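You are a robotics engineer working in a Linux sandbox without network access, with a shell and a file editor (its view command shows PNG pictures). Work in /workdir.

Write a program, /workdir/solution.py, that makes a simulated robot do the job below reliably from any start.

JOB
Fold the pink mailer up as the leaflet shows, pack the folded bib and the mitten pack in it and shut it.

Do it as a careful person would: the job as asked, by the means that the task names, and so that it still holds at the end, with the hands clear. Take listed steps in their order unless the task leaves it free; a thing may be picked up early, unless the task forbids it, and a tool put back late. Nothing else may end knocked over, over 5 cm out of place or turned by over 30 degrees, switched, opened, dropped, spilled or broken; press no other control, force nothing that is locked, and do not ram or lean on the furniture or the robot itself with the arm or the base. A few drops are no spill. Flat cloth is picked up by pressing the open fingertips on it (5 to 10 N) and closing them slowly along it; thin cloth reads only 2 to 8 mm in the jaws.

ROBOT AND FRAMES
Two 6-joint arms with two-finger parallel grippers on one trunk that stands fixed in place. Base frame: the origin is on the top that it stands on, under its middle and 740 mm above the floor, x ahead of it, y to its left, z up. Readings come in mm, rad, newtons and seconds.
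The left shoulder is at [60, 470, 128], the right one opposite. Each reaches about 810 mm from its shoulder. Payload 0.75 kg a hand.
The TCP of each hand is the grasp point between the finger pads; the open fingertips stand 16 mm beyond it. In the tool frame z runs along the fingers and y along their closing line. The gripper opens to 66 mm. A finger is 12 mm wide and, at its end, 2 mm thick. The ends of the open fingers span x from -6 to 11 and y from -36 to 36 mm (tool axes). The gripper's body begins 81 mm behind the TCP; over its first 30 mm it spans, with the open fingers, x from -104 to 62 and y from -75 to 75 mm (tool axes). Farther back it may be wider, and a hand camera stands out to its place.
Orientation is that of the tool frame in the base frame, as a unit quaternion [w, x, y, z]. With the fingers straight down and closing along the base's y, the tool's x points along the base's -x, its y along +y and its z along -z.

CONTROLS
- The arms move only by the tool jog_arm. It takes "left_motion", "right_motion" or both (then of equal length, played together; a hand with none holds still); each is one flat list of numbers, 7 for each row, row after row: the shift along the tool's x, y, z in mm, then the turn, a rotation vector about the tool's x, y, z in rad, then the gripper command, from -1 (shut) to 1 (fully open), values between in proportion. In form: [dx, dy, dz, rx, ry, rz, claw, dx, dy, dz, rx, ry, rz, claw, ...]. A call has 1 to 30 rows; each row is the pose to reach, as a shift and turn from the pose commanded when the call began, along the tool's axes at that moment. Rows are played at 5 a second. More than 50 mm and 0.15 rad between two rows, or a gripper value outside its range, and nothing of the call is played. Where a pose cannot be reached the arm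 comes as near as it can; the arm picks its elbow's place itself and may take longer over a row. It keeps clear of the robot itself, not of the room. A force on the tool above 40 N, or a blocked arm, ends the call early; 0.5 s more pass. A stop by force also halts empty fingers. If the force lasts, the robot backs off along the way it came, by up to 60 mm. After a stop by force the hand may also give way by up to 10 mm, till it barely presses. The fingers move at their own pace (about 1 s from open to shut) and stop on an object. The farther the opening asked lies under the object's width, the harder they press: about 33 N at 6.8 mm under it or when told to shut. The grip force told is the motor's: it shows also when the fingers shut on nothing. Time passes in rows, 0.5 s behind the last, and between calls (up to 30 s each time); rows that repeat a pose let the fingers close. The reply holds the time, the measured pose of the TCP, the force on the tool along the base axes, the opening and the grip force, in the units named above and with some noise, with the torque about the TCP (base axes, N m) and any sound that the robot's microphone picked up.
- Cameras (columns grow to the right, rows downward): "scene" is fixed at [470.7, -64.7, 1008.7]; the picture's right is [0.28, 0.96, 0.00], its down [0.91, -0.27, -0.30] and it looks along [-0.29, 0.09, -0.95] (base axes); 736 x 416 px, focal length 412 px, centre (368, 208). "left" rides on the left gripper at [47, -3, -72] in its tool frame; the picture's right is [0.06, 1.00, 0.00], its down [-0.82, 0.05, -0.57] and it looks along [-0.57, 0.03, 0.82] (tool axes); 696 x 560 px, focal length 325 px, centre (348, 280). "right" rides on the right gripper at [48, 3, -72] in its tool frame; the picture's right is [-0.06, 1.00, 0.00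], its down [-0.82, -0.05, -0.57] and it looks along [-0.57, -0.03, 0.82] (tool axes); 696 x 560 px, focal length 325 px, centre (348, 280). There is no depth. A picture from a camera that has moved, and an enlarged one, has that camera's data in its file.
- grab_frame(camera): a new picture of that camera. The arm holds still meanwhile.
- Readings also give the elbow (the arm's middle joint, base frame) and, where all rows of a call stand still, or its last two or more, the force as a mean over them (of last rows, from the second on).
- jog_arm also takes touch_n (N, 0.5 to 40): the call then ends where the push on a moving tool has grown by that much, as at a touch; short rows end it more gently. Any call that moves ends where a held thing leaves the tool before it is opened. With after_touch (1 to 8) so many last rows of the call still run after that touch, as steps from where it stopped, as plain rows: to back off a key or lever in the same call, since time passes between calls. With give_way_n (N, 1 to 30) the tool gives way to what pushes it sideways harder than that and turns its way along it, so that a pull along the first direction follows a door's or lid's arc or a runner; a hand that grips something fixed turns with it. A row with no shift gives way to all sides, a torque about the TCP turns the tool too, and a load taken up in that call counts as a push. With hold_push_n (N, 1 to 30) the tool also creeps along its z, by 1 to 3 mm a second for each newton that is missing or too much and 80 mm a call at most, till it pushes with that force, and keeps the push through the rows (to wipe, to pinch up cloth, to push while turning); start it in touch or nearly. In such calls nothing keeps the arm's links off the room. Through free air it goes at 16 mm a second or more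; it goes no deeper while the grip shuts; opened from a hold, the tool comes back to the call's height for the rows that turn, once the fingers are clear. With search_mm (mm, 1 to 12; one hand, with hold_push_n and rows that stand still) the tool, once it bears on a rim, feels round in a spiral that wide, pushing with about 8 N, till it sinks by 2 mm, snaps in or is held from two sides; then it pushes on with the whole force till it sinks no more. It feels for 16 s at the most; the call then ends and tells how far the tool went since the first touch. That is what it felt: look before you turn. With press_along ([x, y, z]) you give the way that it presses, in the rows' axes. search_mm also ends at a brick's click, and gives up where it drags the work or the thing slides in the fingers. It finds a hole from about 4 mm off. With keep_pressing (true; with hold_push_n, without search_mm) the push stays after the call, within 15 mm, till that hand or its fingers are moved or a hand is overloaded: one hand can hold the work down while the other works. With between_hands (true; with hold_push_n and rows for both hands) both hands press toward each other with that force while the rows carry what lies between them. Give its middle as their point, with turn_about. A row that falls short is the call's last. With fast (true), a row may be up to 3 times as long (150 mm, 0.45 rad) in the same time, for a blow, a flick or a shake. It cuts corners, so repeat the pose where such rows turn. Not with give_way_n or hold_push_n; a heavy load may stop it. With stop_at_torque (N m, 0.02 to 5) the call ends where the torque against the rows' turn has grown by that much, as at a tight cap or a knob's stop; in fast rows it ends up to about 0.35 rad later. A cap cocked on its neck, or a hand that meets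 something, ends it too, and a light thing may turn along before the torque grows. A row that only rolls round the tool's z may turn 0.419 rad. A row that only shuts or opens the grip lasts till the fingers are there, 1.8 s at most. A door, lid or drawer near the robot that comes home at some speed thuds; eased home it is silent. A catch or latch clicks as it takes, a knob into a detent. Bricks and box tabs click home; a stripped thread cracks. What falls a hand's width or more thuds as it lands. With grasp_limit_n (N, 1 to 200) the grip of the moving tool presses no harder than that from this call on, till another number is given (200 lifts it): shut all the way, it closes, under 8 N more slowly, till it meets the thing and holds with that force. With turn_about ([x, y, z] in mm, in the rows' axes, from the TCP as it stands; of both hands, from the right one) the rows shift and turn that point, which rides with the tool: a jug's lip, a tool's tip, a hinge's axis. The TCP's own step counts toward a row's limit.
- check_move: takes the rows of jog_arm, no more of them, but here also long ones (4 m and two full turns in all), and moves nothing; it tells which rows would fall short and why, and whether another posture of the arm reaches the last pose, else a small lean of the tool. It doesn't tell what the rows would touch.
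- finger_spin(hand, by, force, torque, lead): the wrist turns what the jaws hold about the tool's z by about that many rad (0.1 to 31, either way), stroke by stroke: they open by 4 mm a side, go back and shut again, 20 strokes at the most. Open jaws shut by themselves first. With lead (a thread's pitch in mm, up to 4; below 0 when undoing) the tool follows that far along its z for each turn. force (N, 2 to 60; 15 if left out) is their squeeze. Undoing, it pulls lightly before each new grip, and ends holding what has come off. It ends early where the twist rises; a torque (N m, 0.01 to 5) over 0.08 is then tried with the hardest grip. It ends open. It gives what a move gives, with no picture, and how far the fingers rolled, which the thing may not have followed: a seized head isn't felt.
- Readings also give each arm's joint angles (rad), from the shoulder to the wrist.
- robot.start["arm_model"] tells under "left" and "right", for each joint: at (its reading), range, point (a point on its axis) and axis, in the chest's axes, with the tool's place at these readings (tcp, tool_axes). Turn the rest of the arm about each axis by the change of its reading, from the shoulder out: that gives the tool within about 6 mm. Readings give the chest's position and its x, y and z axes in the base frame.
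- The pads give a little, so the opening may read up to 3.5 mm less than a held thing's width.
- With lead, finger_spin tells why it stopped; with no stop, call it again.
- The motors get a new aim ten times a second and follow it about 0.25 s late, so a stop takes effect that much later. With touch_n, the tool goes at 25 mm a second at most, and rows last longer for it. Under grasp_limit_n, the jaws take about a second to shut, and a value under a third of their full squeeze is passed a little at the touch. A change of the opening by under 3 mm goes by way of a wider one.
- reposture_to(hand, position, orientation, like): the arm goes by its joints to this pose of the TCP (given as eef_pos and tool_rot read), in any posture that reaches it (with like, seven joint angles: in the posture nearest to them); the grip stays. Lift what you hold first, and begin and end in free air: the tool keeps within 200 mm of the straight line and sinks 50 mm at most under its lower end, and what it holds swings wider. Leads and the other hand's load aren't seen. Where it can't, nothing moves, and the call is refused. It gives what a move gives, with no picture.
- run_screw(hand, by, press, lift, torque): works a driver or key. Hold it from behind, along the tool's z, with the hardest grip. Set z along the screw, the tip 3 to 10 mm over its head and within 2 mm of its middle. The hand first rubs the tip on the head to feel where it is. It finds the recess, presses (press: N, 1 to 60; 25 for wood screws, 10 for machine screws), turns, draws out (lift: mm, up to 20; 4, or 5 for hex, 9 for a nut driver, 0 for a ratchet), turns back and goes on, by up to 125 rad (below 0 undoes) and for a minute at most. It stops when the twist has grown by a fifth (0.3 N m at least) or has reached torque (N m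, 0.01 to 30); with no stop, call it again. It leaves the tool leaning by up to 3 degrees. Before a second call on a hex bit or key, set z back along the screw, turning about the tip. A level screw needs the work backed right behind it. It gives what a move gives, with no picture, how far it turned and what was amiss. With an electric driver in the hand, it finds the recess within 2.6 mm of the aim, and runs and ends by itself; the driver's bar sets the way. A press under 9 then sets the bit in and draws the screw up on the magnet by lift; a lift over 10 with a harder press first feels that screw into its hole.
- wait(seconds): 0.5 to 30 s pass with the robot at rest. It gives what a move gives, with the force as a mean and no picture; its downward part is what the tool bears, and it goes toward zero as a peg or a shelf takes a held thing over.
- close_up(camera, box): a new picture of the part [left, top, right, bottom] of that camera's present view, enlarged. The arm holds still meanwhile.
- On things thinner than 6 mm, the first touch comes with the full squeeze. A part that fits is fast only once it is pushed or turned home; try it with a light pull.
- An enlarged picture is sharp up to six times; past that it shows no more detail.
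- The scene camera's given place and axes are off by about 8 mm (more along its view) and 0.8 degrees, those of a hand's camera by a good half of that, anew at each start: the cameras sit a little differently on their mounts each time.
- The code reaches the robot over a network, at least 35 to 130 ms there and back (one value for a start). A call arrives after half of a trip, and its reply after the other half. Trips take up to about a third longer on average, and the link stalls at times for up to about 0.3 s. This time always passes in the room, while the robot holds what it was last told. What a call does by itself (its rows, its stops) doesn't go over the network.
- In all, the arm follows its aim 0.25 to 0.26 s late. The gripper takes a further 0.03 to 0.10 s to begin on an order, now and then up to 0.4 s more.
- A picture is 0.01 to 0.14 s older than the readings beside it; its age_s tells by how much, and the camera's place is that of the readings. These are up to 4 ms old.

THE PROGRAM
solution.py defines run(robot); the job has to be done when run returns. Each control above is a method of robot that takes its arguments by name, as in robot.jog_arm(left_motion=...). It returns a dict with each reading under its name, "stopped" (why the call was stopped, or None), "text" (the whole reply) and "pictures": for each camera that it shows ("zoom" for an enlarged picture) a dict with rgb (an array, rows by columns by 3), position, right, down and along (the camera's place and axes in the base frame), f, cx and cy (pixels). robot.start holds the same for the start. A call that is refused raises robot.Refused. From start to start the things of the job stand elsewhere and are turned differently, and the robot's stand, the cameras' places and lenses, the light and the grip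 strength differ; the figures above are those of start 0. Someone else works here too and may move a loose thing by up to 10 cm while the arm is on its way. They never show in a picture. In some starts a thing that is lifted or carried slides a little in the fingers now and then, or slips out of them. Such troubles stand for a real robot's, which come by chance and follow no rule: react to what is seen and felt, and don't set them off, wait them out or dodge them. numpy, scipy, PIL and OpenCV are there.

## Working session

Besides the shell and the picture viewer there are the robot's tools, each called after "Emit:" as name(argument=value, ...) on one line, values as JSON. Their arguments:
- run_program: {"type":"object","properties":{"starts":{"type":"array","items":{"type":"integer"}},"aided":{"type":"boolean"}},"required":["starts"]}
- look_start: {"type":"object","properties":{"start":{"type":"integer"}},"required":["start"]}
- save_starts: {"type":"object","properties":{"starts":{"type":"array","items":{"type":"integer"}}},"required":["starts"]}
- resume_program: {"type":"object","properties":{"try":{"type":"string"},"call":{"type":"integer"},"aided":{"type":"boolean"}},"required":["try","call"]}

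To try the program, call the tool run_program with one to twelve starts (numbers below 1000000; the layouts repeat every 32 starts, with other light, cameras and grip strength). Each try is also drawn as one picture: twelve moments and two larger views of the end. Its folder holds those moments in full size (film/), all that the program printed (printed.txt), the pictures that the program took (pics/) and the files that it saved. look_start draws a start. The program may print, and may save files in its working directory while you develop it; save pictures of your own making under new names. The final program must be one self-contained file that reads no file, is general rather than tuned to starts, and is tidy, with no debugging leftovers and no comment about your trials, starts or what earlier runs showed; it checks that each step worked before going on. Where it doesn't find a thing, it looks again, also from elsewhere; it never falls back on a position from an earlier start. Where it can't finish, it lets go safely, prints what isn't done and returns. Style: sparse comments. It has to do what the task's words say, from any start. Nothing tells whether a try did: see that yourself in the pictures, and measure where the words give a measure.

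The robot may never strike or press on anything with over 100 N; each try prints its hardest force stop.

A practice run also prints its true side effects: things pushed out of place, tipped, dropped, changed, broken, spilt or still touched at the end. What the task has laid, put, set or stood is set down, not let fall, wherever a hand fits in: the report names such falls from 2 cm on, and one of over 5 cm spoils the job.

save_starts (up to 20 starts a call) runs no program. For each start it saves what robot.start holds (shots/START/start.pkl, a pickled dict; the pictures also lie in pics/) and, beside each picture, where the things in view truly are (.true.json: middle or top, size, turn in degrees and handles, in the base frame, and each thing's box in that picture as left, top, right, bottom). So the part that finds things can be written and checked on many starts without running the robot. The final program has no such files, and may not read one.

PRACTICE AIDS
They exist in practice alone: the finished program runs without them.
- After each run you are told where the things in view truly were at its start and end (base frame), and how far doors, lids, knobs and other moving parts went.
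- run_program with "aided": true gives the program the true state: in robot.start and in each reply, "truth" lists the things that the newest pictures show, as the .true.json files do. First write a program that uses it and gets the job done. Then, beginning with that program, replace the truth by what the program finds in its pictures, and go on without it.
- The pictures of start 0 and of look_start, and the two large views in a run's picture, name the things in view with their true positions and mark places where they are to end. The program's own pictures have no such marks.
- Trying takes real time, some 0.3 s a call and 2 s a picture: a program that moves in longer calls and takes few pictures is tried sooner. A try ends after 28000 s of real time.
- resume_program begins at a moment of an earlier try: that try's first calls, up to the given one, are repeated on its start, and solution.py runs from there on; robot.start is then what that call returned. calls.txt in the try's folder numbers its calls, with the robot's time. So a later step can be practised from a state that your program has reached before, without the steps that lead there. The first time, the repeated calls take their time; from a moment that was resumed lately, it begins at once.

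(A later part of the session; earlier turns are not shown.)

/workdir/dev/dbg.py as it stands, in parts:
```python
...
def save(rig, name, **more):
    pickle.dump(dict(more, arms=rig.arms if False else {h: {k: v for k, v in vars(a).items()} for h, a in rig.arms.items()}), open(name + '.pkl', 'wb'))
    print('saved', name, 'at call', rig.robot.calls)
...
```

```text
truly, parts that move: pink mailer front wall turns from 90 (shut) to 0 (open) degrees: 0 at the start, -0.1 to 146.5 on the way, 89.1 at the end; pink mailer left front ear turns from 90 (shut) to 0 (open) degrees: -0 at the start, -29 to 158.6 on the way, 89.5 at the end; pink mailer left outer wall turns from 90 (shut) to 0 (open) degrees: -0 at the start, -0 to 90.5 on the way, 89.6 at the end; pink mailer left wall top turns from 90 (shut) to 0 (open) degrees: 0 at the start, 0 to 83.9 on the way, 83.6 at the end; pink mailer right front ear turns from 90 (shut) to 0 (open) degrees: -0 at the start, -22.6 to 158.9 on the way, 89.9 at the end; pink mailer right inner wall turns from 90 (shut) to 0 (open) degrees: 0 at the start, 0 to 108.8 on the way, 93.8 at the end; pink mailer left inner wall turns from 90 (shut) to 0 (open) degrees: 0 at the start, 0 to 109.2 on the way, 95.7 at the end; pink mailer right wall top turns from 90 (shut) to 0 (open) degrees: 0 at the start, 0 to 86.3 on the way, 85.5 at the end
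The mailer is packed and shut.

start 211: the program ran to its end; ended at 1193 s after 440 calls; force stops 0; side effects: none; picture: runs/068_start211/film.png
truly, at the start (base frame, mm): pink mailer middle [188.0, 11.0, 2.0], turned 107.0 degrees; folded bib middle [144.0, -290.0, 9.0], turned 169.0 degrees; pink mailer inside top [185.0, 9.0, 3.0], turned 107.0 degrees; mitten pack middle [25.0, 254.0, 9.0], turned -87.0 degrees; pink mailer right front ear middle [238.0, 139.0, 2.0], turned to -0.0 degrees (shut 90.0, open 0.0); pink mailer left front ear middle [300.0, -69.0, 2.0], turned to -0.0 degrees (shut 90.0, open 0.0); pink mailer left inner wall middle [243.0, -171.0, 2.0], turned to 0.0 degrees (shut 90.0, open 0.0); pink mailer left wall top middle [233.0, -138.0, 2.0], turned to 0.0 degrees (shut 90.0, open 0.0); pink mailer front wall middle [270.0, 35.0, 2.0], turned to 0.0 degrees (shut 90.0, open 0.0); pink mailer left outer wall middle [223.0, -104.0, 2.0], turned to -0.0 degrees (shut 90.0, open 0.0); pink mailer right outer wall middle [154.0, 126.0, 2.0], turned to -0.0 degrees (shut 90.0, open 0.0); pink mailer right wall top middle [144.0, 159.0, 2.0], turned to 0.0 degrees (shut 90.0, open 0.0); pink mailer right inner wall middle [134.0, 192.0, 2.0], turned to 0.0 degrees (shut 90.0, open 0.0); pink mailer left back ear middle [139.0, -118.0, 2.0], turned to 0.0 degrees (shut 90.0, open 0.0); pink mailer back wall middle [106.0, -14.0, 2.0], turned to -0.0 degrees (shut 90.0, open 0.0); pink mailer right back ear middle [77.0, 91.0, 2.0], turned to 0.0 degrees (shut 90.0, open 0.0)
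truly, at the end (base frame, mm): pink mailer middle [231.0, 20.0, 2.0], turned 97.0 degrees; folded bib middle [222.0, 17.0, 12.0], turned -84.0 degrees; pink mailer inside top [227.0, 20.0, 3.0], turned 97.0 degrees; mitten pack middle [221.0, 22.0, 29.0], turned -82.0 degrees; pink mailer right wall top middle [221.0, 105.0, 65.0], turned to 84.3 degrees (shut 90.0, open 0.0); pink mailer right front ear middle [251.0, 109.0, 32.0], turned to 89.5 degrees (shut 90.0, open 0.0); pink mailer right outer wall middle [220.0, 108.0, 33.0], turned to 89.6 degrees (shut 90.0, open 0.0); pink mailer right inner wall middle [221.0, 101.0, 34.0], turned to 95.0 degrees (shut 90.0, open 0.0); pink mailer right lid wing middle [221.0, 95.0, 39.0], turned to 93.1 degrees (shut 90.0, open 0.0); pink mailer left wall top middle [242.0, -64.0, 65.0], turned to 83.2 degrees (shut 90.0, open 0.0); pink mailer left outer wall middle [242.0, -67.0, 33.0], turned to 89.6 degrees (shut 90.0, open 0.0); pink mailer left front ear middle [272.0, -60.0, 32.0], turned to 89.5 degrees (shut 90.0, open 0.0); pink mailer left inner wall middle [241.0, -60.0, 34.0], turned to 96.1 degrees (shut 90.0, open 0.0); pink mailer left back ear middle [213.0, -68.0, 31.0], turned to 89.5 degrees (shut 90.0, open 0.0); pink mailer left lid wing middle [240.0, -55.0, 39.0], turned to 92.8 degrees (shut 90.0, open 0.0); pink mailer lid middle [231.0, 20.0, 62.0], turned to 91.3 degrees (shut 90.0, open 0.0)
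truly, parts that move: pink mailer right front ear turns from 90 (shut) to 0 (open) degrees: -0 at the start, -30.6 to 157.6 on the way, 89.5 at the end; pink mailer left front ear turns from 90 (shut) to 0 (open) degrees: -0 at the start, -24.8 to 159.6 on the way, 89.5 at the end; pink mailer left inner wall turns from 90 (shut) to 0 (open) degrees: 0 at the start, -0.2 to 109.6 on the way, 96.1 at the end; pink mailer left wall top turns from 90 (shut) to 0 (open) degrees: 0 at the start, 0 to 84 on the way, 83.2 at the end; pink mailer front wall turns from 90 (shut) to 0 (open) degrees: 0 at the start, 0 to 147.3 on the way, 89.1 at the end; pink mailer left outer wall turns from 90 (shut) to 0 (open) degrees: -0 at the start, -0 to 90.1 on the way, 89.6 at the end; pink mailer right outer wall turns from 90 (shut) to 0 (open) degrees: -0 at the start, -0 to 90.4 on the way, 89.6 at the end; pink mailer right wall top turns from 90 (shut) to 0 (open) degrees: 0 at the start, 0 to 84.6 on the way, 84.3 at the end
The mailer is packed and shut.
```

View /workdir/runs/068_start207/film.png

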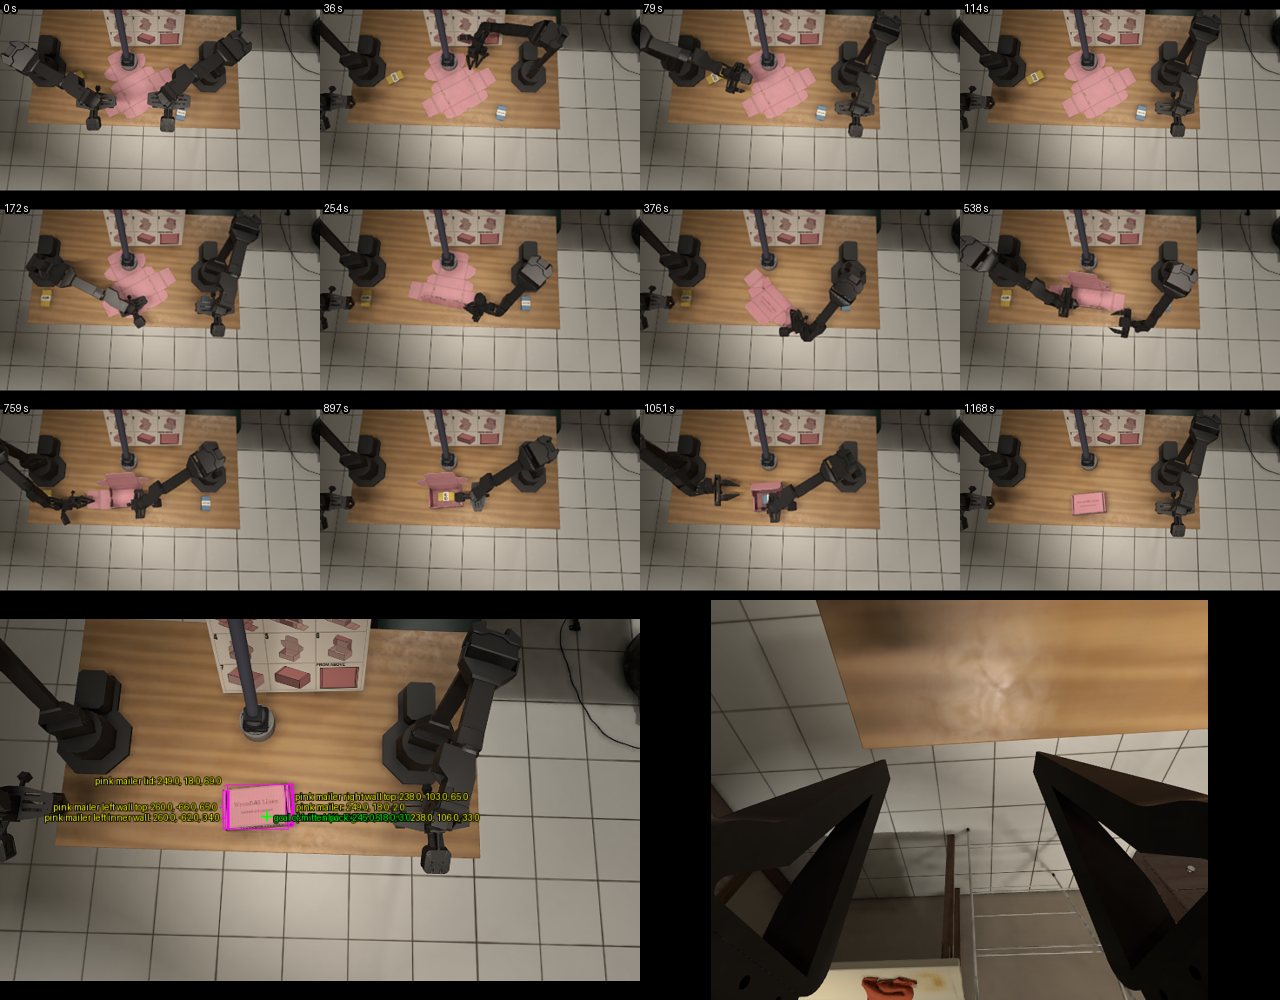

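```bash
cd /workdir && cat runs/068_start207/printed.txt; ls runs/068_start207 runs/068_start207/film; ls runs/068_start207/pics | tail -20; tail -60 runs/068_start207/calls.txt | cut -c1-200
```

```text
The mailer is packed and shut.
runs/068_start207:
calls.txt
film
film.png
pics
printed.txt
solution.py

runs/068_start207/film:
00_0s.png
01_36s.png
02_79s.png
03_114s.png
04_172s.png
05_254s.png
06_376s.png
07_538s.png
08_759s.png
09_897s.png
10_1051s.png
11_1168s.png
386_zoom.json
386_zoom.png
399_zoom.json
399_zoom.png
417_left.json
417_left.png
420_zoom.json
420_zoom.png
426_zoom.json
426_zoom.png
445_right.json
445_right.png
448_zoom.json
448_zoom.png
481_zoom.json
481_zoom.png
482_zoom.json
482_zoom.png
484_right.json
484_right.png
373 1019.9 s jog_arm
374 1022.7 s jog_arm
375 1022.8 s close_up
376 1028.1 s reposture_to
377 1029.4 s jog_arm
378 1031.0 s jog_arm
379 1032.8 s jog_arm
380 1037.6 s jog_arm
381 1038.8 s jog_arm
382 1041.5 s jog_arm
383 1046.1 s wait
384 1048.0 s jog_arm
385 1050.0 s jog_arm
386 1051.4 s jog_arm
387 1053.2 s jog_arm
388 1055.7 s jog_arm
389 1057.1 s jog_arm
390 1062.5 s jog_arm
391 1068.2 s reposture_to
392 1069.5 s jog_arm
393 1069.6 s grab_frame
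394 1077.7 s jog_arm
395 1078.4 s jog_arm
396 1078.5 s close_up
397 1082.1 s jog_arm
398 1087.0 s reposture_to
399 1088.4 s jog_arm
400 1090.0 s jog_arm
401 1093.8 s jog_arm
402 1099.7 s jog_arm
403 1101.3 s jog_arm
404 1102.7 s jog_arm
405 1104.3 s jog_arm
406 1106.1 s jog_arm
407 1107.9 s jog_arm
408 1109.8 s jog_arm
409 1110.9 s jog_arm
410 1111.9 s jog_arm
411 1113.4 s jog_arm
412 1115.7 s jog_arm
413 1117.4 s jog_arm
414 1119.1 s jog_arm
415 1121.0 s jog_arm
416 1122.9 s jog_arm
417 1124.2 s jog_arm
418 1125.4 s jog_arm
419 1130.2 s jog_arm
420 1133.0 s jog_arm
421 1136.6 s jog_arm
422 1141.9 s jog_arm
423 1142.7 s reposture_to
424 1146.0 s jog_arm
425 1146.8 s reposture_to
426 1150.5 s reposture_to
427 1151.9 s jog_arm
428 1152.0 s close_up
429 1153.5 s close_up
430 1160.6 s jog_arm
431 1160.6 s grab_frame
432 1167.8 s jog_arm
```

```bash
cd /workdir && cat src/g_pack.py src/h_job.py
```

```text
# ---------------------------------------------------------------- the packs

def pack_colour(picture, camera, name):
    """Per pixel, about 1 for the pack's colour and 0 for wood; and where the view is free."""
    rgb = cv2.GaussianBlur(picture["rgb"].astype("f4"), (0, 0), 0.7) + 8
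    a, b = np.log(rgb[..., 0] / rgb[..., 1]), np.log(rgb[..., 2] / rgb[..., 1])
    ground = on_plane(picture, camera, np.argwhere(np.ones_like(a))[:, ::-1], 0).reshape(rgb.shape)
    wood = (abs(ground[..., 0] - 150) < 150) & (abs(ground[..., 1]) < 520) & (b < -0.12) & (a > 0.05)
    a0, b0, light = [np.median(v[wood]) for v in (a, b, rgb.max(2))] if wood.sum() > 500 else (0.24, -0.34, 120)
    colour = (a0 + b0 - a - b) / 0.75 if name == "bib" else (b - a) / 0.7 + 0.15 * (a0 - b0) / 0.7
    return np.clip(colour / (a0 - b0), 0, 1).astype("f4"), (rgb.max(2) > 0.5 * light) | (colour > 0.5 * (a0 - b0))


def find_pack(picture, camera, name, near=(160, 0), reach=600, floor=0):
    """Pose of a pack that lies flat, or None."""
    colour, free = pack_colour(picture, camera, name)
    length, width, height = PACKS[name] / 2
    offsets = np.arange(-reach - 70, reach + 70, 3.0)
    grid = np.dstack(np.meshgrid(near[0] + offsets, near[1] + offsets, floor + 1.6 * height, indexing="ij"))
    uv = pixels(picture, apply(inv(camera), grid))
    seen = (uv > 0).all(2) & (uv < colour.shape[::-1]).all(2) & (abs(grid[..., 0] - 160) < 360)
    plan = (sample((colour - 0.4) * free, uv) * seen).astype("f4")
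    best = (-np.inf,)
    for yaw in range(0, 180, 6):
        u, v = abs(np.mgrid[-23:24, -23:24].transpose(1, 2, 0) * 3 @ rot(Z, yaw)[:2, :2]).transpose(2, 0, 1)
        ends, ring = (u > 17) & (u < length) & (v < width), (u < length + 12) & (v < width + 12)
        template = (ends / ends.sum() - (ring & ~ends) / (ring & ~ends).sum()).astype("f4")
        _, value, _, (j, i) = cv2.minMaxLoc(cv2.matchTemplate(plan, template, cv2.TM_CCORR))
        best = max(best, (value, *grid[i + 23, j + 23, :2], yaw))

    def masked(x, margin=0):
        canvas = np.zeros(colour.shape, "u1")
        for end in (1, -1):
            block = [(u * end, v, floor + w) for u in (0.34 * length - margin, length + margin)
                     for v in (-width - margin, width + margin) for w in (0, 2 * height)]
            corners = pixels(picture, apply(inv(camera) @ flat(*x), block)) - 0.5
            cv2.fillConvexPoly(canvas, cv2.convexHull(np.round(corners * 8).astype("i4")), 1, shift=3)
        return (canvas > 0) & free

    if best[0] < 0.35 or not masked(best[1:], -4).any():
        return None
    level = np.median(colour[masked(best[1:], -4)])
    x, _ = climb(lambda x: (np.minimum(colour[masked(x)], level) - 0.55 * level).sum(), best[1:], np.diag((3, 3, 4)), 5)
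    return pose(p=(0, 0, floor)) @ flat(*x)


def search(job, name):
    """Look for a pack on the table, moving the arms out of the way till it shows."""
    first = HANDS[int(job.packs[name][1, 3] < 0 if name in job.packs else name == "bib")]
    job.packs.pop(name, None)
    for hand in (first, HANDS[first == "left"]):
        for x, y, roll in ((290, 400, 0), (330, 520, 180), (300, 330, 180), (220, 180, 0)):
            travel(job, hand, pose(DOWN @ rot(Z, roll * 0.85 * SIDE[hand]), (x, y * SIDE[hand], 230)), 66)
            for camera in ("scene", hand):
                pack = find_pack(*job.view(camera), name)
                if pack is not None:
                    job.packs[name] = pack
                    return
        park(job, hand)
    raise Failed(f"the {name} was not found")


def choose_grasp(rig, hand, pack, shifts):
    """Pose of the hand in the pack's axes, clear of the robot and as plain as that allows; or None."""
    outward, options = unit(np.r_[pack[:2, 3] - rig[hand].points[0][:2], 0]), []
    for shift in shifts:
        for lean in (0, 15, -15, 25, -25):
            for turn in (0, 180):
                grasp = pose(rot(Z, turn) @ rot(Y, lean) @ DOWN, (shift, 0, 6.5 + abs(lean) / 14))
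                gap = min(fixture_gap(hand_points(pack @ grasp @ back(up), 66)) for up in (0, 80))
                if gap > 6:
                    options.append((min(gap, 14) - abs(lean) / 10 - abs(shift) / 7 - (pack @ grasp)[:3, 0] @ outward, grasp))
    for _, grasp in sorted(options, key=lambda option: -option[0]):
        nearer = pose(p=-7 * outward) @ pack @ grasp
        if rig.allows(hand, nearer @ back(85), nearer @ back(40), nearer):
            return grasp


def draw_out(job, hand, name):
    """Slide a pack that lies too near the robot to be gripped, with the shut fingertips on its top."""
    arm, pack = job.rig[hand], job.packs[name]
    outward = unit(np.r_[pack[:2, 3] - arm.points[0][:2], 0])
    way = 60 * unit(outward + X)
    for x in sorted(range(-30, 31, 15), key=abs):
        for turn in (0, 40, -40):
            R = leaning(yaw_of(frame(Z, -outward)) + turn, 25)
            T = pose(R, apply(pack, (x, 0, PACKS[name][2])) + 6 * outward)
            above, end = pose(p=60 * Z) @ T, pose(p=way) @ T
            if fixture_gap(hand_points(T, 0)) > 3 and job.rig.allows(hand, above, pose(p=-4 * outward) @ T, end):
                travel(job, hand, above, 0, [T, end])
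                job.rig.move(45, **{hand: [T, Step(T, -5 * Z), Step(end, -5 * Z), end, pose(p=50 * Z) @ end]})
                job.packs[name] = pose(p=way) @ pack; note(job.rig, "drawn", hand)
                return
    raise Failed(f"the {name} is out of reach")


def fetch(job, name, shifts=(0,)):
    """Grip a pack, looking at it again on the way down; gives the hand and its pose in the pack's axes."""
    rig = job.rig
    for _ in range(9):
        if name not in job.packs:
            search(job, name)
        pack = job.packs[name]
        hand = HANDS[int(pack[1, 3] < 0)]
        park(job, HANDS[hand == "left"])
        grasp = choose_grasp(rig, hand, pack, shifts)
        if grasp is None:
            draw_out(job, hand, name)
            continue
        travel(job, hand, pack @ grasp @ back(80), 66, [pack @ grasp])
        for up in (30, 0):
            seen = find_pack(*job.view(hand), name, pack[:2, 3], 130, pack[2, 3])
            note(rig, "seen " + name, hand, np.zeros(1) if seen is None else np.r_[seen[:2, 3], yaw_of(seen)])
            if seen is None:
                del job.packs[name]
                break
            job.packs[name] = seen = seen @ flat(0, 0, 180 * (seen[:, 0] @ pack[:, 0] < 0))
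            if np.greater(apart(seen, pack), (14, 0.25)).any():
                break
            rig.move(70, **{hand: [seen @ grasp @ back(up)]})
        else:
            rig.grip(hand, 0); note(rig, "gripped", hand)
            if holds(rig[hand], name):
                del job.packs[name]
                return hand, grasp
            rig.grip(hand, 66)
        rig.move(90, **{hand: [pack @ grasp @ back(80)]})
    raise Failed(f"the {name} could not be gripped")


def holds(arm, name):
    return -5 < arm.opening - PACKS[name][1] < 3


def skim(arm, goal):
    """Poses of a hand just over the table, round its arm's foot."""
    foot, start, turns = np.r_[arm.points[0][:2], 0], arm.target, arm.posture(goal) - arm.aim
    first, last = (complex(*(T[:2, 3] - foot[:2])) for T in (start, goal))
    way = []
    for t in np.linspace(0, 1, 13):
        radius = max(abs(first) * (1 - t) + abs(last) * t, 178 * (0 < t < 1))
        spot = radius * np.exp(1j * (np.angle(first) + t * np.angle(last / first)))
        way.append(pose(arm.tip_at(arm.aim + t * turns)[:3, :3],
                        foot + (spot.real, spot.imag, start[2, 3] * (1 - t) + goal[2, 3] * t + 10)))
    return way


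def carry(job, name, hand, speed, way):
    if not job.rig.move(speed, **{hand: way}) or not holds(job.rig[hand], name):
        raise Failed(f"the {name} slipped or met something")


def set_aside(job, name, hand, grasp):
    """Put a held pack where the folding leaves it alone, and where it is easy to grip."""
    arm = job.rig[hand]
    spot = flat(230, 452 * arm.side, 0) @ flat(0, 0, 180 * (grasp[0, 0] > 0))
    carry(job, name, hand, 90, skim(arm, spot @ grasp))
    carry(job, name, hand, 30, [pose(p=4 * Z) @ spot @ grasp]); note(job.rig, "aside", hand)
    job.rig.grip(hand, 66)
    job.rig.move(90, **{hand: [spot @ grasp @ back(70)]})
    job.packs[name] = spot


def in_tray(job, name, pack):
    length, width, _ = PACKS[name] / 2
    corners = apply(inv(job.base) @ pack, [(u, v, 0) for u in (length, -length) for v in (width, -width)])
    return (abs(corners[:, :2]) < (50, 75)).all()


def put_in(job, name):
    """Lay a pack into the tray, on what is there; the hand leans forward to keep off the open lid."""
    hand, grasp = fetch(job, name)
    if abs(grasp[0, 2]) > 0.3:
        set_aside(job, name, hand, grasp)
        hand, grasp = fetch(job, name)
    arm, side = job.rig[hand], SIDE[hand]
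    turn, floor = flat(0, 0, 90 * side * np.sign(grasp[0, 0])), 2.4 + sum(PACKS[other][2] for other in job.packed)
    spot = np.mean([(-10, 0), *job.packed.values()], axis=0)

    def at(x, y, z, lean=9):
        return job.base @ pose(rot(Y, lean), (x, y, z)) @ turn @ grasp

    low, now = at(*spot, floor + 6), (inv(job.base) @ arm.target)[:3, 3]
    if abs(now[1]) > 150:
        carry(job, name, hand, 110, skim(arm, at(25, 175 * side, 0, 0)))
    over = at(15, 165 * side, 78) if abs(now[1]) > 150 else pose(p=(84 - now[2]) * Z) @ arm.target
    carry(job, name, hand, 90, [over, at(8, spot[1], 78)])
    carry(job, name, hand, 60, [low])
    job.rig.grip(hand, PACKS[name][1] + 6); note(job.rig, "laid", hand)
    job.rig.move(60, **{hand: [low @ back(25)]})
    job.rig.move(90, **{hand: [Step(at(22, 0, 100), grip=1)]})
    check_packed(job, name, hand)


def check_packed(job, name, camera):
    floor = 2.4 + sum(PACKS[other][2] for other in job.packed)
    pack = find_pack(*job.view(camera), name, job.base[:2, 3], 50, floor); note(job.rig, "in tray", None, [0] if pack is None else np.r_[(inv(job.base) @ pack)[:2, 3], yaw_of(inv(job.base) @ pack)])
    if pack is not None and in_tray(job, name, pack):
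        job.packed[name] = (inv(job.base) @ pack)[:2, 3]


# ---------------------------------------------------------------- the job

class Job:
    """What is known of the room: the mailer's pose and crease angles, and where the packs are."""

    def __init__(self, robot):
        self.robot, self.rig = robot, Rig(robot)
        self.base, self.angles = np.eye(4), defaultdict(float)
        self.packs, self.packed, self.cleared, self.tries = {}, {}, set(), defaultdict(int)
        self.scene, self.scene_fix, self.surveyed = robot.start["pictures"]["scene"], np.eye(4), False

    def view(self, camera, box=None):
        """A new picture and the true pose of its camera."""
        picture = self.rig.picture(camera, box)
        if camera == "scene":
            return picture, self.scene_fix @ camera_pose(picture)
        arm = self.rig[camera]
        return picture, arm.correction(arm.q) @ camera_pose(picture) @ arm.mount

    def close_view(self, margin=30):
        P = apply(inv(self.scene_fix @ camera_pose(self.scene)), card_points(self))
        uv, border = pixels(self.scene, P), margin * self.scene["f"] / P[:, 2].mean()
        box = np.clip([uv.min(0) - border, uv.max(0) + border], 0, self.scene["rgb"].shape[1::-1])
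        return self.view("scene", box.ravel())


def locate_blank(job):
    for camera in ("scene", *HANDS):
        if camera in HANDS:
            travel(job, camera, pose(rot(Y, 30) @ DOWN, (210, 90 * SIDE[camera], 230)), 66)
        base, share = find_blank(*job.view(camera))
        park(job, *HANDS)
        if share > 0.4:
            return base
    raise Failed("the mailer was not found")


def survey(job):
    """Find the blank, and use it to calibrate the arms and the cameras."""
    job.rig.swing({hand: parked(job.rig[hand]) for hand in HANDS})
    job.base = locate_blank(job)
    picture, camera = job.close_view()
    before = fit_blank(picture, inv(camera) @ job.base)[0]
    job.base = calibrate(job.rig, job.base, job.tries["find the mailer"] - 1)
    after, _, share = fit_blank(job.close_view()[0], before); note(job.rig, "scene", None, [share * 10, *apart(before, after)])
    if share < 0.4 or np.greater(apart(before, after), (4, 0.02)).any():
        raise Failed("the blank was not seen well")
    job.scene_fix, job.surveyed = job.base @ inv(after) @ inv(camera_pose(picture)), True


def clear_table(job):
    for name in PACKS:
        if name not in job.packs:
            search(job, name)
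    for name in PACKS:
        if name not in job.cleared:
            set_aside(job, name, *fetch(job, name, (0, 25, -25)))
            job.cleared.add(name)


def first_corner(job):
    """The front ear that lies well back from the table's edge, and in its hand's reach."""
    yaw = yaw_of(job.base)
    for hand in HANDS[::1 if yaw + np.clip(job.base[1, 3] / 4, -10, 10) > 0 else -1]:
        c, stand = Corner(job, hand), flat(205, 0, -10 * SIDE[hand])
        first, *then = ear_way(c, stand)
        with suppress(Failed):
            job.rig[hand].posture(first, then)
            return c, stand
    raise Failed("no front ear is in reach")


def fold_front(job):
    c, stand = first_corner(job)
    if sticks_up(c):
        pinch_standing_ear(c, stand)
    else:
        c.hold(leaning(90, 15, -90), 78, -30, 26)
        pry(c)
        pinch_ear(c, stand)
        c.let_go()
        park(job, c.other)
    roll_wall(c, stand)


def fold_back(job):
    hand = HANDS[int(yaw_of(job.base) > 0)]
    front, c, stand = Corner(job, hand), Corner(job, hand, -1), flat(222, 48 * SIDE[hand], -46 * SIDE[hand])
    front.clamp(stand, CLAMP @ flat(0, 0, 180))
    if sticks_up(c):
        pinch_standing_ear(c, stand)
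    else:
        seat = front.seat
        pinch_ear(c, stand, [front.step(crease_x(-280, 6) @ seat), front.step(seat), front.step(seat, CLAMP_PUSH)])
    front.unclamp()
    park(job, c.other)
    roll_wall(c, stand)


def open_ears(job, hand):
    return [end for end, name in ENDS.items() if job.angles[f"{hand} {name} ear"] < 75]


def fold_ears(job):
    hand = next(hand for hand in HANDS[::1 if yaw_of(job.base) > 0 else -1] if open_ears(job, hand))
    c, folded = Corner(job, hand), []
    c.clamp(flat(215, 0, -6 * SIDE[hand]))
    for end in open_ears(job, hand):
        look(job, *folded)
        fold_ear(Corner(job, hand, end))
        folded.append(f"{hand} {ENDS[end]} ear")
    c.unclamp()


def side_stands(job, hand):
    outer, top, inner = (job.angles[name] for name in PARTS[hand + " side"][0])
    return outer > 78 and top + inner > 150


def fold_side(job, hand):
    c = Corner(job, hand)
    c.clamp(flat(215, 0, -6 * SIDE[hand]))
    look(job)
    if job.angles[hand + " outer"] < 25 and job.angles[hand + " top"] < 30:
        raise_side(c)
        look(job, hand + " side")
        if job.angles[hand + " outer"] < 20:
            raise Failed("the side wall stayed down")
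    clicks = job.rig.clicks
    roll_side(c, 7 * (job.tries[f"lock the {hand} side"] % 2 == 0))
    for x in (14, 0, 30):
        seat_side(c, x)
        if job.rig.clicks >= clicks + 2:
            break
    c.unclamp()
    if side_stands(job, c.other):
        park(job, hand)
        seat_side(Corner(job, c.other))


def pack_up(job, name):
    if name not in job.packs:
        check_packed(job, name, "scene")
    if name not in job.packed:
        put_in(job, name)


def lid_stand(hand):
    return flat(230, -20 * SIDE[hand], -6 * SIDE[hand])


def fold_lid_parts(job, hand):
    front, c = Corner(job, hand), Corner(job, hand, -1)
    front.clamp(lid_stand(hand), MID_CLAMP)
    look(job)
    if job.angles["flap"] < 42:
        crease_flap(c)
        look(job, "flap")
    if job.angles[hand + " wing"] < WING_IN:
        fold_wing(c)
    front.unclamp()
    park(job, c.other)
    front.go(pose(leaning(-170, 28, 180), (62, 108, 190)), 66)
    look(job, hand + " wing", hand=hand)


def shut(job):
    c = Corner(job, "right")
    attempt(job, "shut the lid", shut_lid, c)
    look(job, "lid")
    c.go(pose(leaning(-90, 28, 180), (10, 220, 70)), 66)
    look(job, "lid", hand=c.hand)


def withdraw(job):
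    """Set down what is held, let go and draw the hands back from wherever they are."""
    rig, near = job.rig, cKDTree(things_points(job))
    for hand, arm in rig.arms.items():
        for _ in range(12):
            if arm.grip > -1 or arm.opening < 40 or arm.target[2, 3] < 9 or apart(arm.tip, arm.target)[0] > 5:
                break
            rig.move(50, **{hand: [pose(p=-min(10, arm.target[2, 3] - 7) * Z) @ arm.target]})
    for arm in sorted(rig.arms.values(), key=lambda arm: (apart(arm.tip, arm.target)[0] < 9, np.linalg.norm(arm.push))):
        hand = arm.hand
        if arm.push.any() or arm.tip[2, 3] < 40 or near.query(hand_points(arm.tip, arm.opening))[0].min() < 12:
            rig.move(60, **{hand: [arm.tip]})
            rig.grip(hand, min(66, max(arm.opening + 12, 30)), grasp_limit_n=200)
            with suppress(Failed):
                rig.move(70, **{hand: [arm.target @ back(40), pose(p=10 * Z) @ arm.target @ back(55)]}); note(rig, "withdrawn", hand)


def attempt(job, name, action, *arguments):
    try:
        action(*arguments)
    except (Failed, ValueError, job.robot.Refused) as trouble:
        print(f"{name}: {trouble}")
        withdraw(job)
    park(job, *HANDS)


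def steps(job):
    """In order: what is to be done, whether it is, how it is done, the parts to look at afterwards and the tries allowed."""
    a, ears = job.angles, [name for name in PARTS if name.endswith("ear")]
    sides = [hand + " side" for hand in HANDS]
    yield "find the mailer", job.surveyed, survey, [], 3
    yield "move the packs aside", len(job.cleared) == len(PACKS), clear_table, [], 6
    yield "raise the front wall", a["front"] > 70, fold_front, ["front"], 6
    yield "raise the back wall", a["back"] > 70, fold_back, ["back"], 5
    yield "fold in the ears", not any(open_ears(job, hand) for hand in HANDS), fold_ears, ears, 7
    for i, hand in enumerate(HANDS):
        yield f"lock the {hand} side", side_stands(job, hand), partial(fold_side, hand=hand), sides[:i + 1], 5
    for name in PACKS:
        yield f"pack the {name}", name in job.packed, partial(pack_up, name=name), [], 5
    for hand in HANDS:
        placed = hand == "left" or apart(job.base, lid_stand(hand))[0] < 35
        done = a["flap"] > 42 and a[hand + " wing"] >= WING_IN and placed or a["lid"] > 14
        yield f"crease the flap and the {hand} wing", done, partial(fold_lid_parts, hand=hand), ["flap"], 5
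    yield "shut the lid", a["lid"] + a["back"] > 173 and a["flap"] > 78, shut, [], 5


def work(job):
    tries = job.tries
    while to_do := [step for step in steps(job) if not step[1]]:
        name, _, action, parts, allowed = to_do[0]
        tries[name] += 1; begun(job, name, tries[name])
        if tries[name] > allowed:
            return
        attempt(job, name, action, job)
        if job.surveyed and action is not shut:
            look(job, *parts)


def main(job):
    try:
        work(job)
    except (Failed, ValueError, job.robot.Refused) as trouble:
        print(trouble)
        with suppress(Failed, job.robot.Refused):
            withdraw(job)
    undone = [name for name, done, *_ in steps(job) if not done]
    print("Not done: " + ", ".join(undone) if undone else "The mailer is packed and shut.")
```

```bash
cd /workdir && python3 -c "
from PIL import Image
import glob
def m(run,out):
    fs=sorted(glob.glob(f'runs/{run}/pics/*.png'))[-6:]
    ims=[Image.open(f).convert('RGB') for f in fs]
    W=Image.new('RGB',(696*3,560*2))
    for i,im in enumerate(ims):
        im.thumbnail((696,560)); W.paste(im,((i%3)*696,(i//3)*560))
    W.save(out); print(fs)
m('068_start207','dev/t1.png'); m('068_start206','dev/t2.png')
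"; cat src/f_fold.py | sed -n '/^def crease_flap/,$p'; cat src/e_look.py
```

```text
['runs/068_start207/pics/426_zoom.png', 'runs/068_start207/pics/445_right.png', 'runs/068_start207/pics/448_zoom.png', 'runs/068_start207/pics/481_zoom.png', 'runs/068_start207/pics/482_zoom.png', 'runs/068_start207/pics/484_right.png']
['runs/068_start206/pics/424_zoom.png', 'runs/068_start206/pics/430_zoom.png', 'runs/068_start206/pics/449_right.png', 'runs/068_start206/pics/452_zoom.png', 'runs/068_start206/pics/484_zoom.png', 'runs/068_start206/pics/486_right.png']
def crease_flap(c, top=104):
    """Pinch the tuck flap by its side and turn it about its crease."""
    def at(angle):
        return lid_of(c) @ crease_x(222.5, angle) @ pose(frame((-sind(15), -cosd(15), 0), -X), (254, 50, HINGE))

    start, rest = c.job.angles["flap"], 0.6 * (top - 10)
    c.go(at(start) @ back(50), 50, [at(start), at(top / 2), at(top)])
    c.move(90, at(start))
    c.pinch(c.hand); note(c.rig, "pinched", c.hand)
    c.move(70, *map(at, np.linspace(start, top, 8)), hold=15); note(c.rig, "turned", c.hand)
    c.move(70, *map(at, np.linspace(top, rest, 4)))
    c.rig.grip(c.hand, 30)
    c.move(100, at(rest) @ back(95))
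    c.job.angles["flap"] = rest


def fold_wing(c):
    """One finger sweeps a wing round its crease, then both squeeze it against the lid."""
    lid, R = lid_of(c), frame((-sind(15), -cosd(15), 0), -X)
    pushed = wall(91) @ crease_x(116.7, c.job.angles["lid"])  # the lid gives way as far as the back wall can

    def at(panel, y, depth, turn, push=NO_PUSH):
        return c.step(panel @ fingertip(rot(X, -turn) @ R, (168, y, depth), Z), panel[:3, :3] @ push)

    def straddle(opening):
        return lid @ pose(R, (168, 50, opening / 2 + 0.5))

    start = at(lid, 120, -22, 16)
    sweep = [at(pushed, y, depth, turn, vec(0, *push)) for y, depth, turn, *push in (
        (120, 16, 16, 0, 2), (116, 30, 16, -0.5, 2.5), (109, 40, 16, -1.5, 2), (98, 45, 16, -2, 1),
        (84, 42, 10, -2.5, 0), (67, 33, 0, -2.5, -1), (53, 23, 0, -2, -1.5))]
    c.go(c.local(start.T) @ back(35), 66, [start, sweep[3], straddle(11)])
    c.move(70, start, at(lid, 120, -4, 16))
    c.move(35, *sweep); note(c.rig, 'sweep', c.hand)
    c.move(50, straddle(11))
    c.rig.grip(c.hand, 11)
    c.job.robot.wait(seconds=4)
    note(c.rig, "squeezed", c.hand)
    c.rig.grip(c.hand, 42)
    c.move(50, straddle(44), straddle(44) @ back(35))
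    c.move(90, straddle(44) @ back(85))
    c.job.angles[c.hand + " wing"] = 92


def shut_lid(c):
    """The front finger steers the flap behind the front wall while the rear one drives the lid home."""
    def lid_at(angle):
        return mirror(-1, 1) @ wall(89) @ crease_x(116.7, angle)

    def touch(panel, x, finger, lean, opening, push, off=0):
        point = apply(panel, (x, -30, -off)) + 2.4 * rot(Y, lean)[:, 2]
        return c.step(fingertip(rot(Y, lean) @ leaning(-90, 28, 180), point, finger, opening), push, opening)

    def on_flap(lid, flap, lean, opening, on_flap=0, on_lid=0, off=0):
        panel = lid_at(lid) @ crease_x(222.5, flap)
        return touch(panel, 260, X, lean, opening, on_flap * panel[:3, 2] + on_lid * lid_at(lid)[:3, 2], off)

    def on_lid(lid, lean, force=0, opening=62, off=0):
        return touch(lid_at(lid), 182, -X, lean, opening, force * lid_at(lid)[:3, 2], off)

    lid, flap = c.job.angles["lid"] + c.job.angles["back"] - 89, c.job.angles["flap"]
    steer = [on_flap(max(a, lid + 6), max(b, flap + 8), *rest) for a, b, *rest in (
        (8, 60, 5, 64, 1.5), (18, 78, 2, 55, 2), (30, 94, -4, 48, 2.5, 1), (38, 106, -4, 48, 3, 2), (46, 114, 4, 46, 3, 3),
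        (54, 118, 11, 46, 3, 3), (61, 118, 18, 46, 3, 3), (67, 115, 26, 46, 2.5, 3))]
    # The jaws open on the way, or else the front finger stays hooked under the flap.
    press = [on_lid(*way) for way in ((71, 14, 5, 46), (77, 4, 6, 55), (85, -5, 6), (93, -8, 8)) if way[0] > min(lid, 90)]
    if lid > 60 and flap > 85:
        start, opening, way = on_lid(lid, 0, off=30), 62, [on_lid(lid, 0)] + press
    else:
        start, opening, way = on_flap(lid, flap, 5, 64, off=22), 64, [on_flap(lid, flap, 5, 64)] + steer + press
    rim = pose(leaning(90, 45, 90), (0, -85, 65.5))
    c.go(pose(p=(0, -15, 25)) @ rim, 0, [rim], hand=c.other)
    c.move(40, rim, c.step(rim, -16 * Z), hand=c.other); note(c.rig, "rim", c.other)
    c.go(c.local(start.T), opening, way)
    c.job.angles.update(back=90, lid=35, flap=72)  # where they spring back to, should this fail
    for step in way:
        c.move(40, step); note(c.rig, "steered", c.hand)
        lag = (step.T - c.rig[c.hand].tip)[:3, 3]
        if np.linalg.norm(lag) > 18 and lag @ step.push > 0:
            raise Failed("the lid is caught")
    c.move(40, way[-1], hold=20); note(c.rig, "pressed", c.hand)
    c.move(60, on_lid(93, -8), on_lid(92, -8, off=40))
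    c.move(60, rim, pose(p=(0, -15, 25)) @ rim, hand=c.other)
    c.job.angles.update(back=90, lid=90, flap=90)


# ---------------------------------------------------------------- seeing the mailer

CREASES = [name for name in panels(defaultdict(float)) if name != "base"]
LAYERS = {name: vec(*[[(x, y, HINGE + z, 1) for x, y in outline] for z in (-SKIN, 0, SKIN)])
          for name, (_, outline) in panels(defaultdict(float)).items()}
MIDDLES = {name: layers[1].mean(0) for name, layers in LAYERS.items()}
STATE = ["x", "y", "yaw"] + CREASES
STEPS = vec(4, 4, 2, *[4 if name in ("back", "lid") else 8 for name in CREASES])
LEAST = vec(*[-2 if name.split()[-1] in ("front", "back", "outer", "top", "inner") else -np.inf for name in STATE])
# The creases of each part, and the angles to try them from.
PARTS = {"front": (["front"], [0, 20, 40, 60, 84]), "back": (["back"], [0, 20, 40, 60, 86]),
         "flap": (["flap"], [0, 30, 58]),
         "lid": (["lid", "flap"], [(0, 58), (20, 62), (35, 68), (50, 68), (62, 68),
                                   (62, 110), (75, 103), (80, 50), (90, 90)]),
         **{f"{hand} {part}": ([f"{hand} {part}"], [-10, 15, 40, 65, 92])
            for hand in HANDS for part in ("front ear", "back ear", "wing")},
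         **{f"{hand} side": ([f"{hand} {part}" for part in ("outer", "top", "inner")],
                             [(0, 0, 0), (0, 0, 25), (20, 0, 0), (45, 0, 0),
                              (48, 45, 10), (48, 54, 40), (48, 46, 64), (90, 86, 94)])
            for hand in HANDS}}


def climb(score, x, steps, rounds):
    """Raise a score by trying ever smaller steps."""
    x, best = np.array(x, float), score(x)
    for scale in 0.5 ** np.arange(rounds):
        for _ in range(8):
            before = best
            for step in steps * scale:
                for trial in (x + step, x - step):
                    value = score(trial)
                    if value > best:
                        x, best = trial, value
                        break
            if best < before + 0.05:
                break
    return x, best


class Evidence:
    """What a picture tells, pixel by pixel, for the card's faces and for its dashed cut edges."""

    def __init__(self, picture, camera, middle, grain):
        per_mm = picture["f"] / apply(inv(camera), middle)[2]
        scale = 1 / (per_mm * grain)
        f, cx, cy = picture["f"], picture["cx"] - 0.5 / scale, picture["cy"] - 0.5 / scale
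        lens = vec((f, 0, cx), (0, f, cy), (0, 0, 1 / scale))
        self.eye, self.projection, self.area = camera[:3, 3], lens @ inv(camera)[:3], grain ** 2 / 100

        rgb = cv2.GaussianBlur(picture["rgb"].astype("f4"), (0, 0), 0.8)
        pink = np.clip((pinkness(rgb) - 0.035) / 0.04, 0, 1)
        light = np.percentile(rgb[..., 0][pink > 0.5], 90) if pink.max() > 0.5 else 200
        ground = ((rgb[..., 0] - rgb[..., 2]) / (rgb.sum(2) + 40) > 0.11) | (rgb[..., 1] > 0.55 * light)
        grey, window = picture["rgb"][..., 1].astype("f4"), np.ones((max(3, int(4 * per_mm) | 1),) * 2)
        spots = [cv2.blur(cv2.morphologyEx(grey, kind, window), window.shape)
                 for kind in (cv2.MORPH_TOPHAT, cv2.MORPH_BLACKHAT)]
        dashed = np.clip((np.minimum(*spots) / light - 0.025) / 0.06, 0, 1) * cv2.dilate(pink, window, iterations=2)
        face = (pink - (1 - pink) * ground) * (1 - dashed)
        self.face, dashed = (cv2.resize(v.astype("f4"), None, fx=scale, fy=scale, interpolation=cv2.INTER_AREA)
                             for v in (face, dashed))
        self.edge = 3 * cv2.GaussianBlur(dashed, (0, 0), 1.0)

    def outlines(self, x):
        """Each panel's distance, and the pixels of its far face, its middle and its near face."""
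        base = flat(*x[:3])
        for name, (T, _) in panels(dict(zip(CREASES, x[3:]))).items():
            T = base @ T
            uv, way = LAYERS[name] @ (self.projection @ T).T, self.eye - T[:3] @ MIDDLES[name]
            yield way @ way, (uv[..., :2] / uv[..., 2:])[::1 if way @ T[:3, 2] > 0 else -1]

    def draw(self, x):
        """The mailer's faces as 1 and its cut edges as 2."""
        canvas = np.zeros(self.face.shape, "u1")
        for _, layers in sorted(self.outlines(x), key=lambda part: -part[0]):
            for value, polygon in zip((2, 2, 1), (layers * 8 + 0.5).astype("i4")):
                cv2.fillPoly(canvas, [polygon], value, shift=3)
        return canvas

    def score(self, x, edges=1):
        """The area in square centimetres that bears out such a mailer, less that which speaks against it."""
        canvas = self.draw(x)
        return self.area * (cv2.copyTo(self.face, canvas).sum() + edges * cv2.copyTo(self.edge, canvas & 2).sum())

    def agreement(self, x):
        """Pink under the mailer, against that with the pink beside it and the ground at its rim."""
        covered, window = np.minimum(self.draw(x), 1), np.ones((25, 25))
        pink, rim = self.face > 0.5, covered > cv2.erode(covered, window)
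        return (pink * covered).sum() / ((pink * cv2.dilate(covered, window)).sum() + (rim & (self.face < -0.5)).sum() + 1)

    def steps(self, x, free):
        """Changes of each free number alone, and with the creases making up for it in the picture."""
        def corners(x):
            return np.concatenate([layers[1] for _, layers in self.outlines(x)]).ravel()

        plain, coupled = np.diag(STEPS)[free], []
        J = vec(*[corners(x + step) - corners(x) for step in plain]).T
        for i in range(len(free)):
            rest = [k for k in range(3, len(free)) if k != i]
            made_up = np.linalg.solve(J[:, rest].T @ J[:, rest] + 6 * np.eye(len(rest)), J[:, rest].T @ J[:, i])
            if np.linalg.norm(made_up) > 0.2:
                coupled.append(plain[i] - made_up @ plain[rest])
        return vec(*plain, *coupled)


def fit_mailer(picture, camera, expected, doubts, held):
    """Pose and crease angles as listed in STATE, and the share of the seen area that bears them out."""
    coarse, fine = (Evidence(picture, camera, (*expected[:2], 30), grain) for grain in (2.0, 1.0))
    loose = {name for part in doubts for name in PARTS[part][0]}
    angles = dict(zip(STATE, expected))
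    loose.update(end for end in ENDS.values() if angles[end] > 20 and angles["left outer" if end == "front" else "lid"] < 20)
    free = [i for i, name in enumerate(STATE) if i < 3 or name in loose]

    def judged(evidence, edges=1):
        def score(x):
            off = ((x - expected) / STEPS) ** 2
            doubt = 0.6 * np.log1p(off / 1.7).sum() + 0.5 * held * off[:3].sum() + 99 * (x < LEAST).any()
            return evidence.score(x, edges) - doubt
        return score

    shifts = np.zeros((5, len(STATE)))
    shifts[:, :3] = vec((20, 0, 0), (0, 20, 0), (0, 0, 8), (14, 0, 6), (14, 0, -6)) @ rot(Z, expected[2]).T
    x, _ = climb(judged(coarse, 0), expected, shifts, 5)
    x, best = climb(judged(coarse), x, coarse.steps(x, free), 2)
    for part in doubts:
        own = [STATE.index(name) for name in PARTS[part][0]]
        for guess in PARTS[part][1]:
            trial = x.copy()
            trial[own] = guess
            if abs(trial - x).max() > 12 and judged(coarse)(trial) > best - 25:
                rival = climb(judged(coarse), trial, np.diag(STEPS)[own + [0, 1, 2]], 2)
                x, best = max((x, best), rival, key=lambda fit: fit[1])
    x, _ = climb(judged(fine), x, fine.steps(x, free), 4)
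    return x, fine.agreement(x)


def look(job, *doubts, hand=None):
    """Bring up to date the mailer's pose and the angles of the given parts; tells how far it has moved."""
    before, held = job.base, any(arm.push.any() for arm in job.rig.arms.values())
    expected = np.r_[before[:2, 3], yaw_of(before), [job.angles[name] for name in CREASES]]
    for margin in (30, 60, 60, 160):
        x, agreement = fit_mailer(*(job.view(hand) if hand else job.close_view(margin)), expected, doubts, held or bool(hand))
        settled = (abs(x - expected)[:3] < (8, 8, 4)).all() and (held or agreement > 0.9)
        expected[:3], job.base = x[:3], before if hand else flat(*x[:3])
        if settled:
            break
    job.angles.update(zip(CREASES, x[3:])); looked(job, before, expected, doubts, agreement)
    return apart(before, job.base)[0]
```

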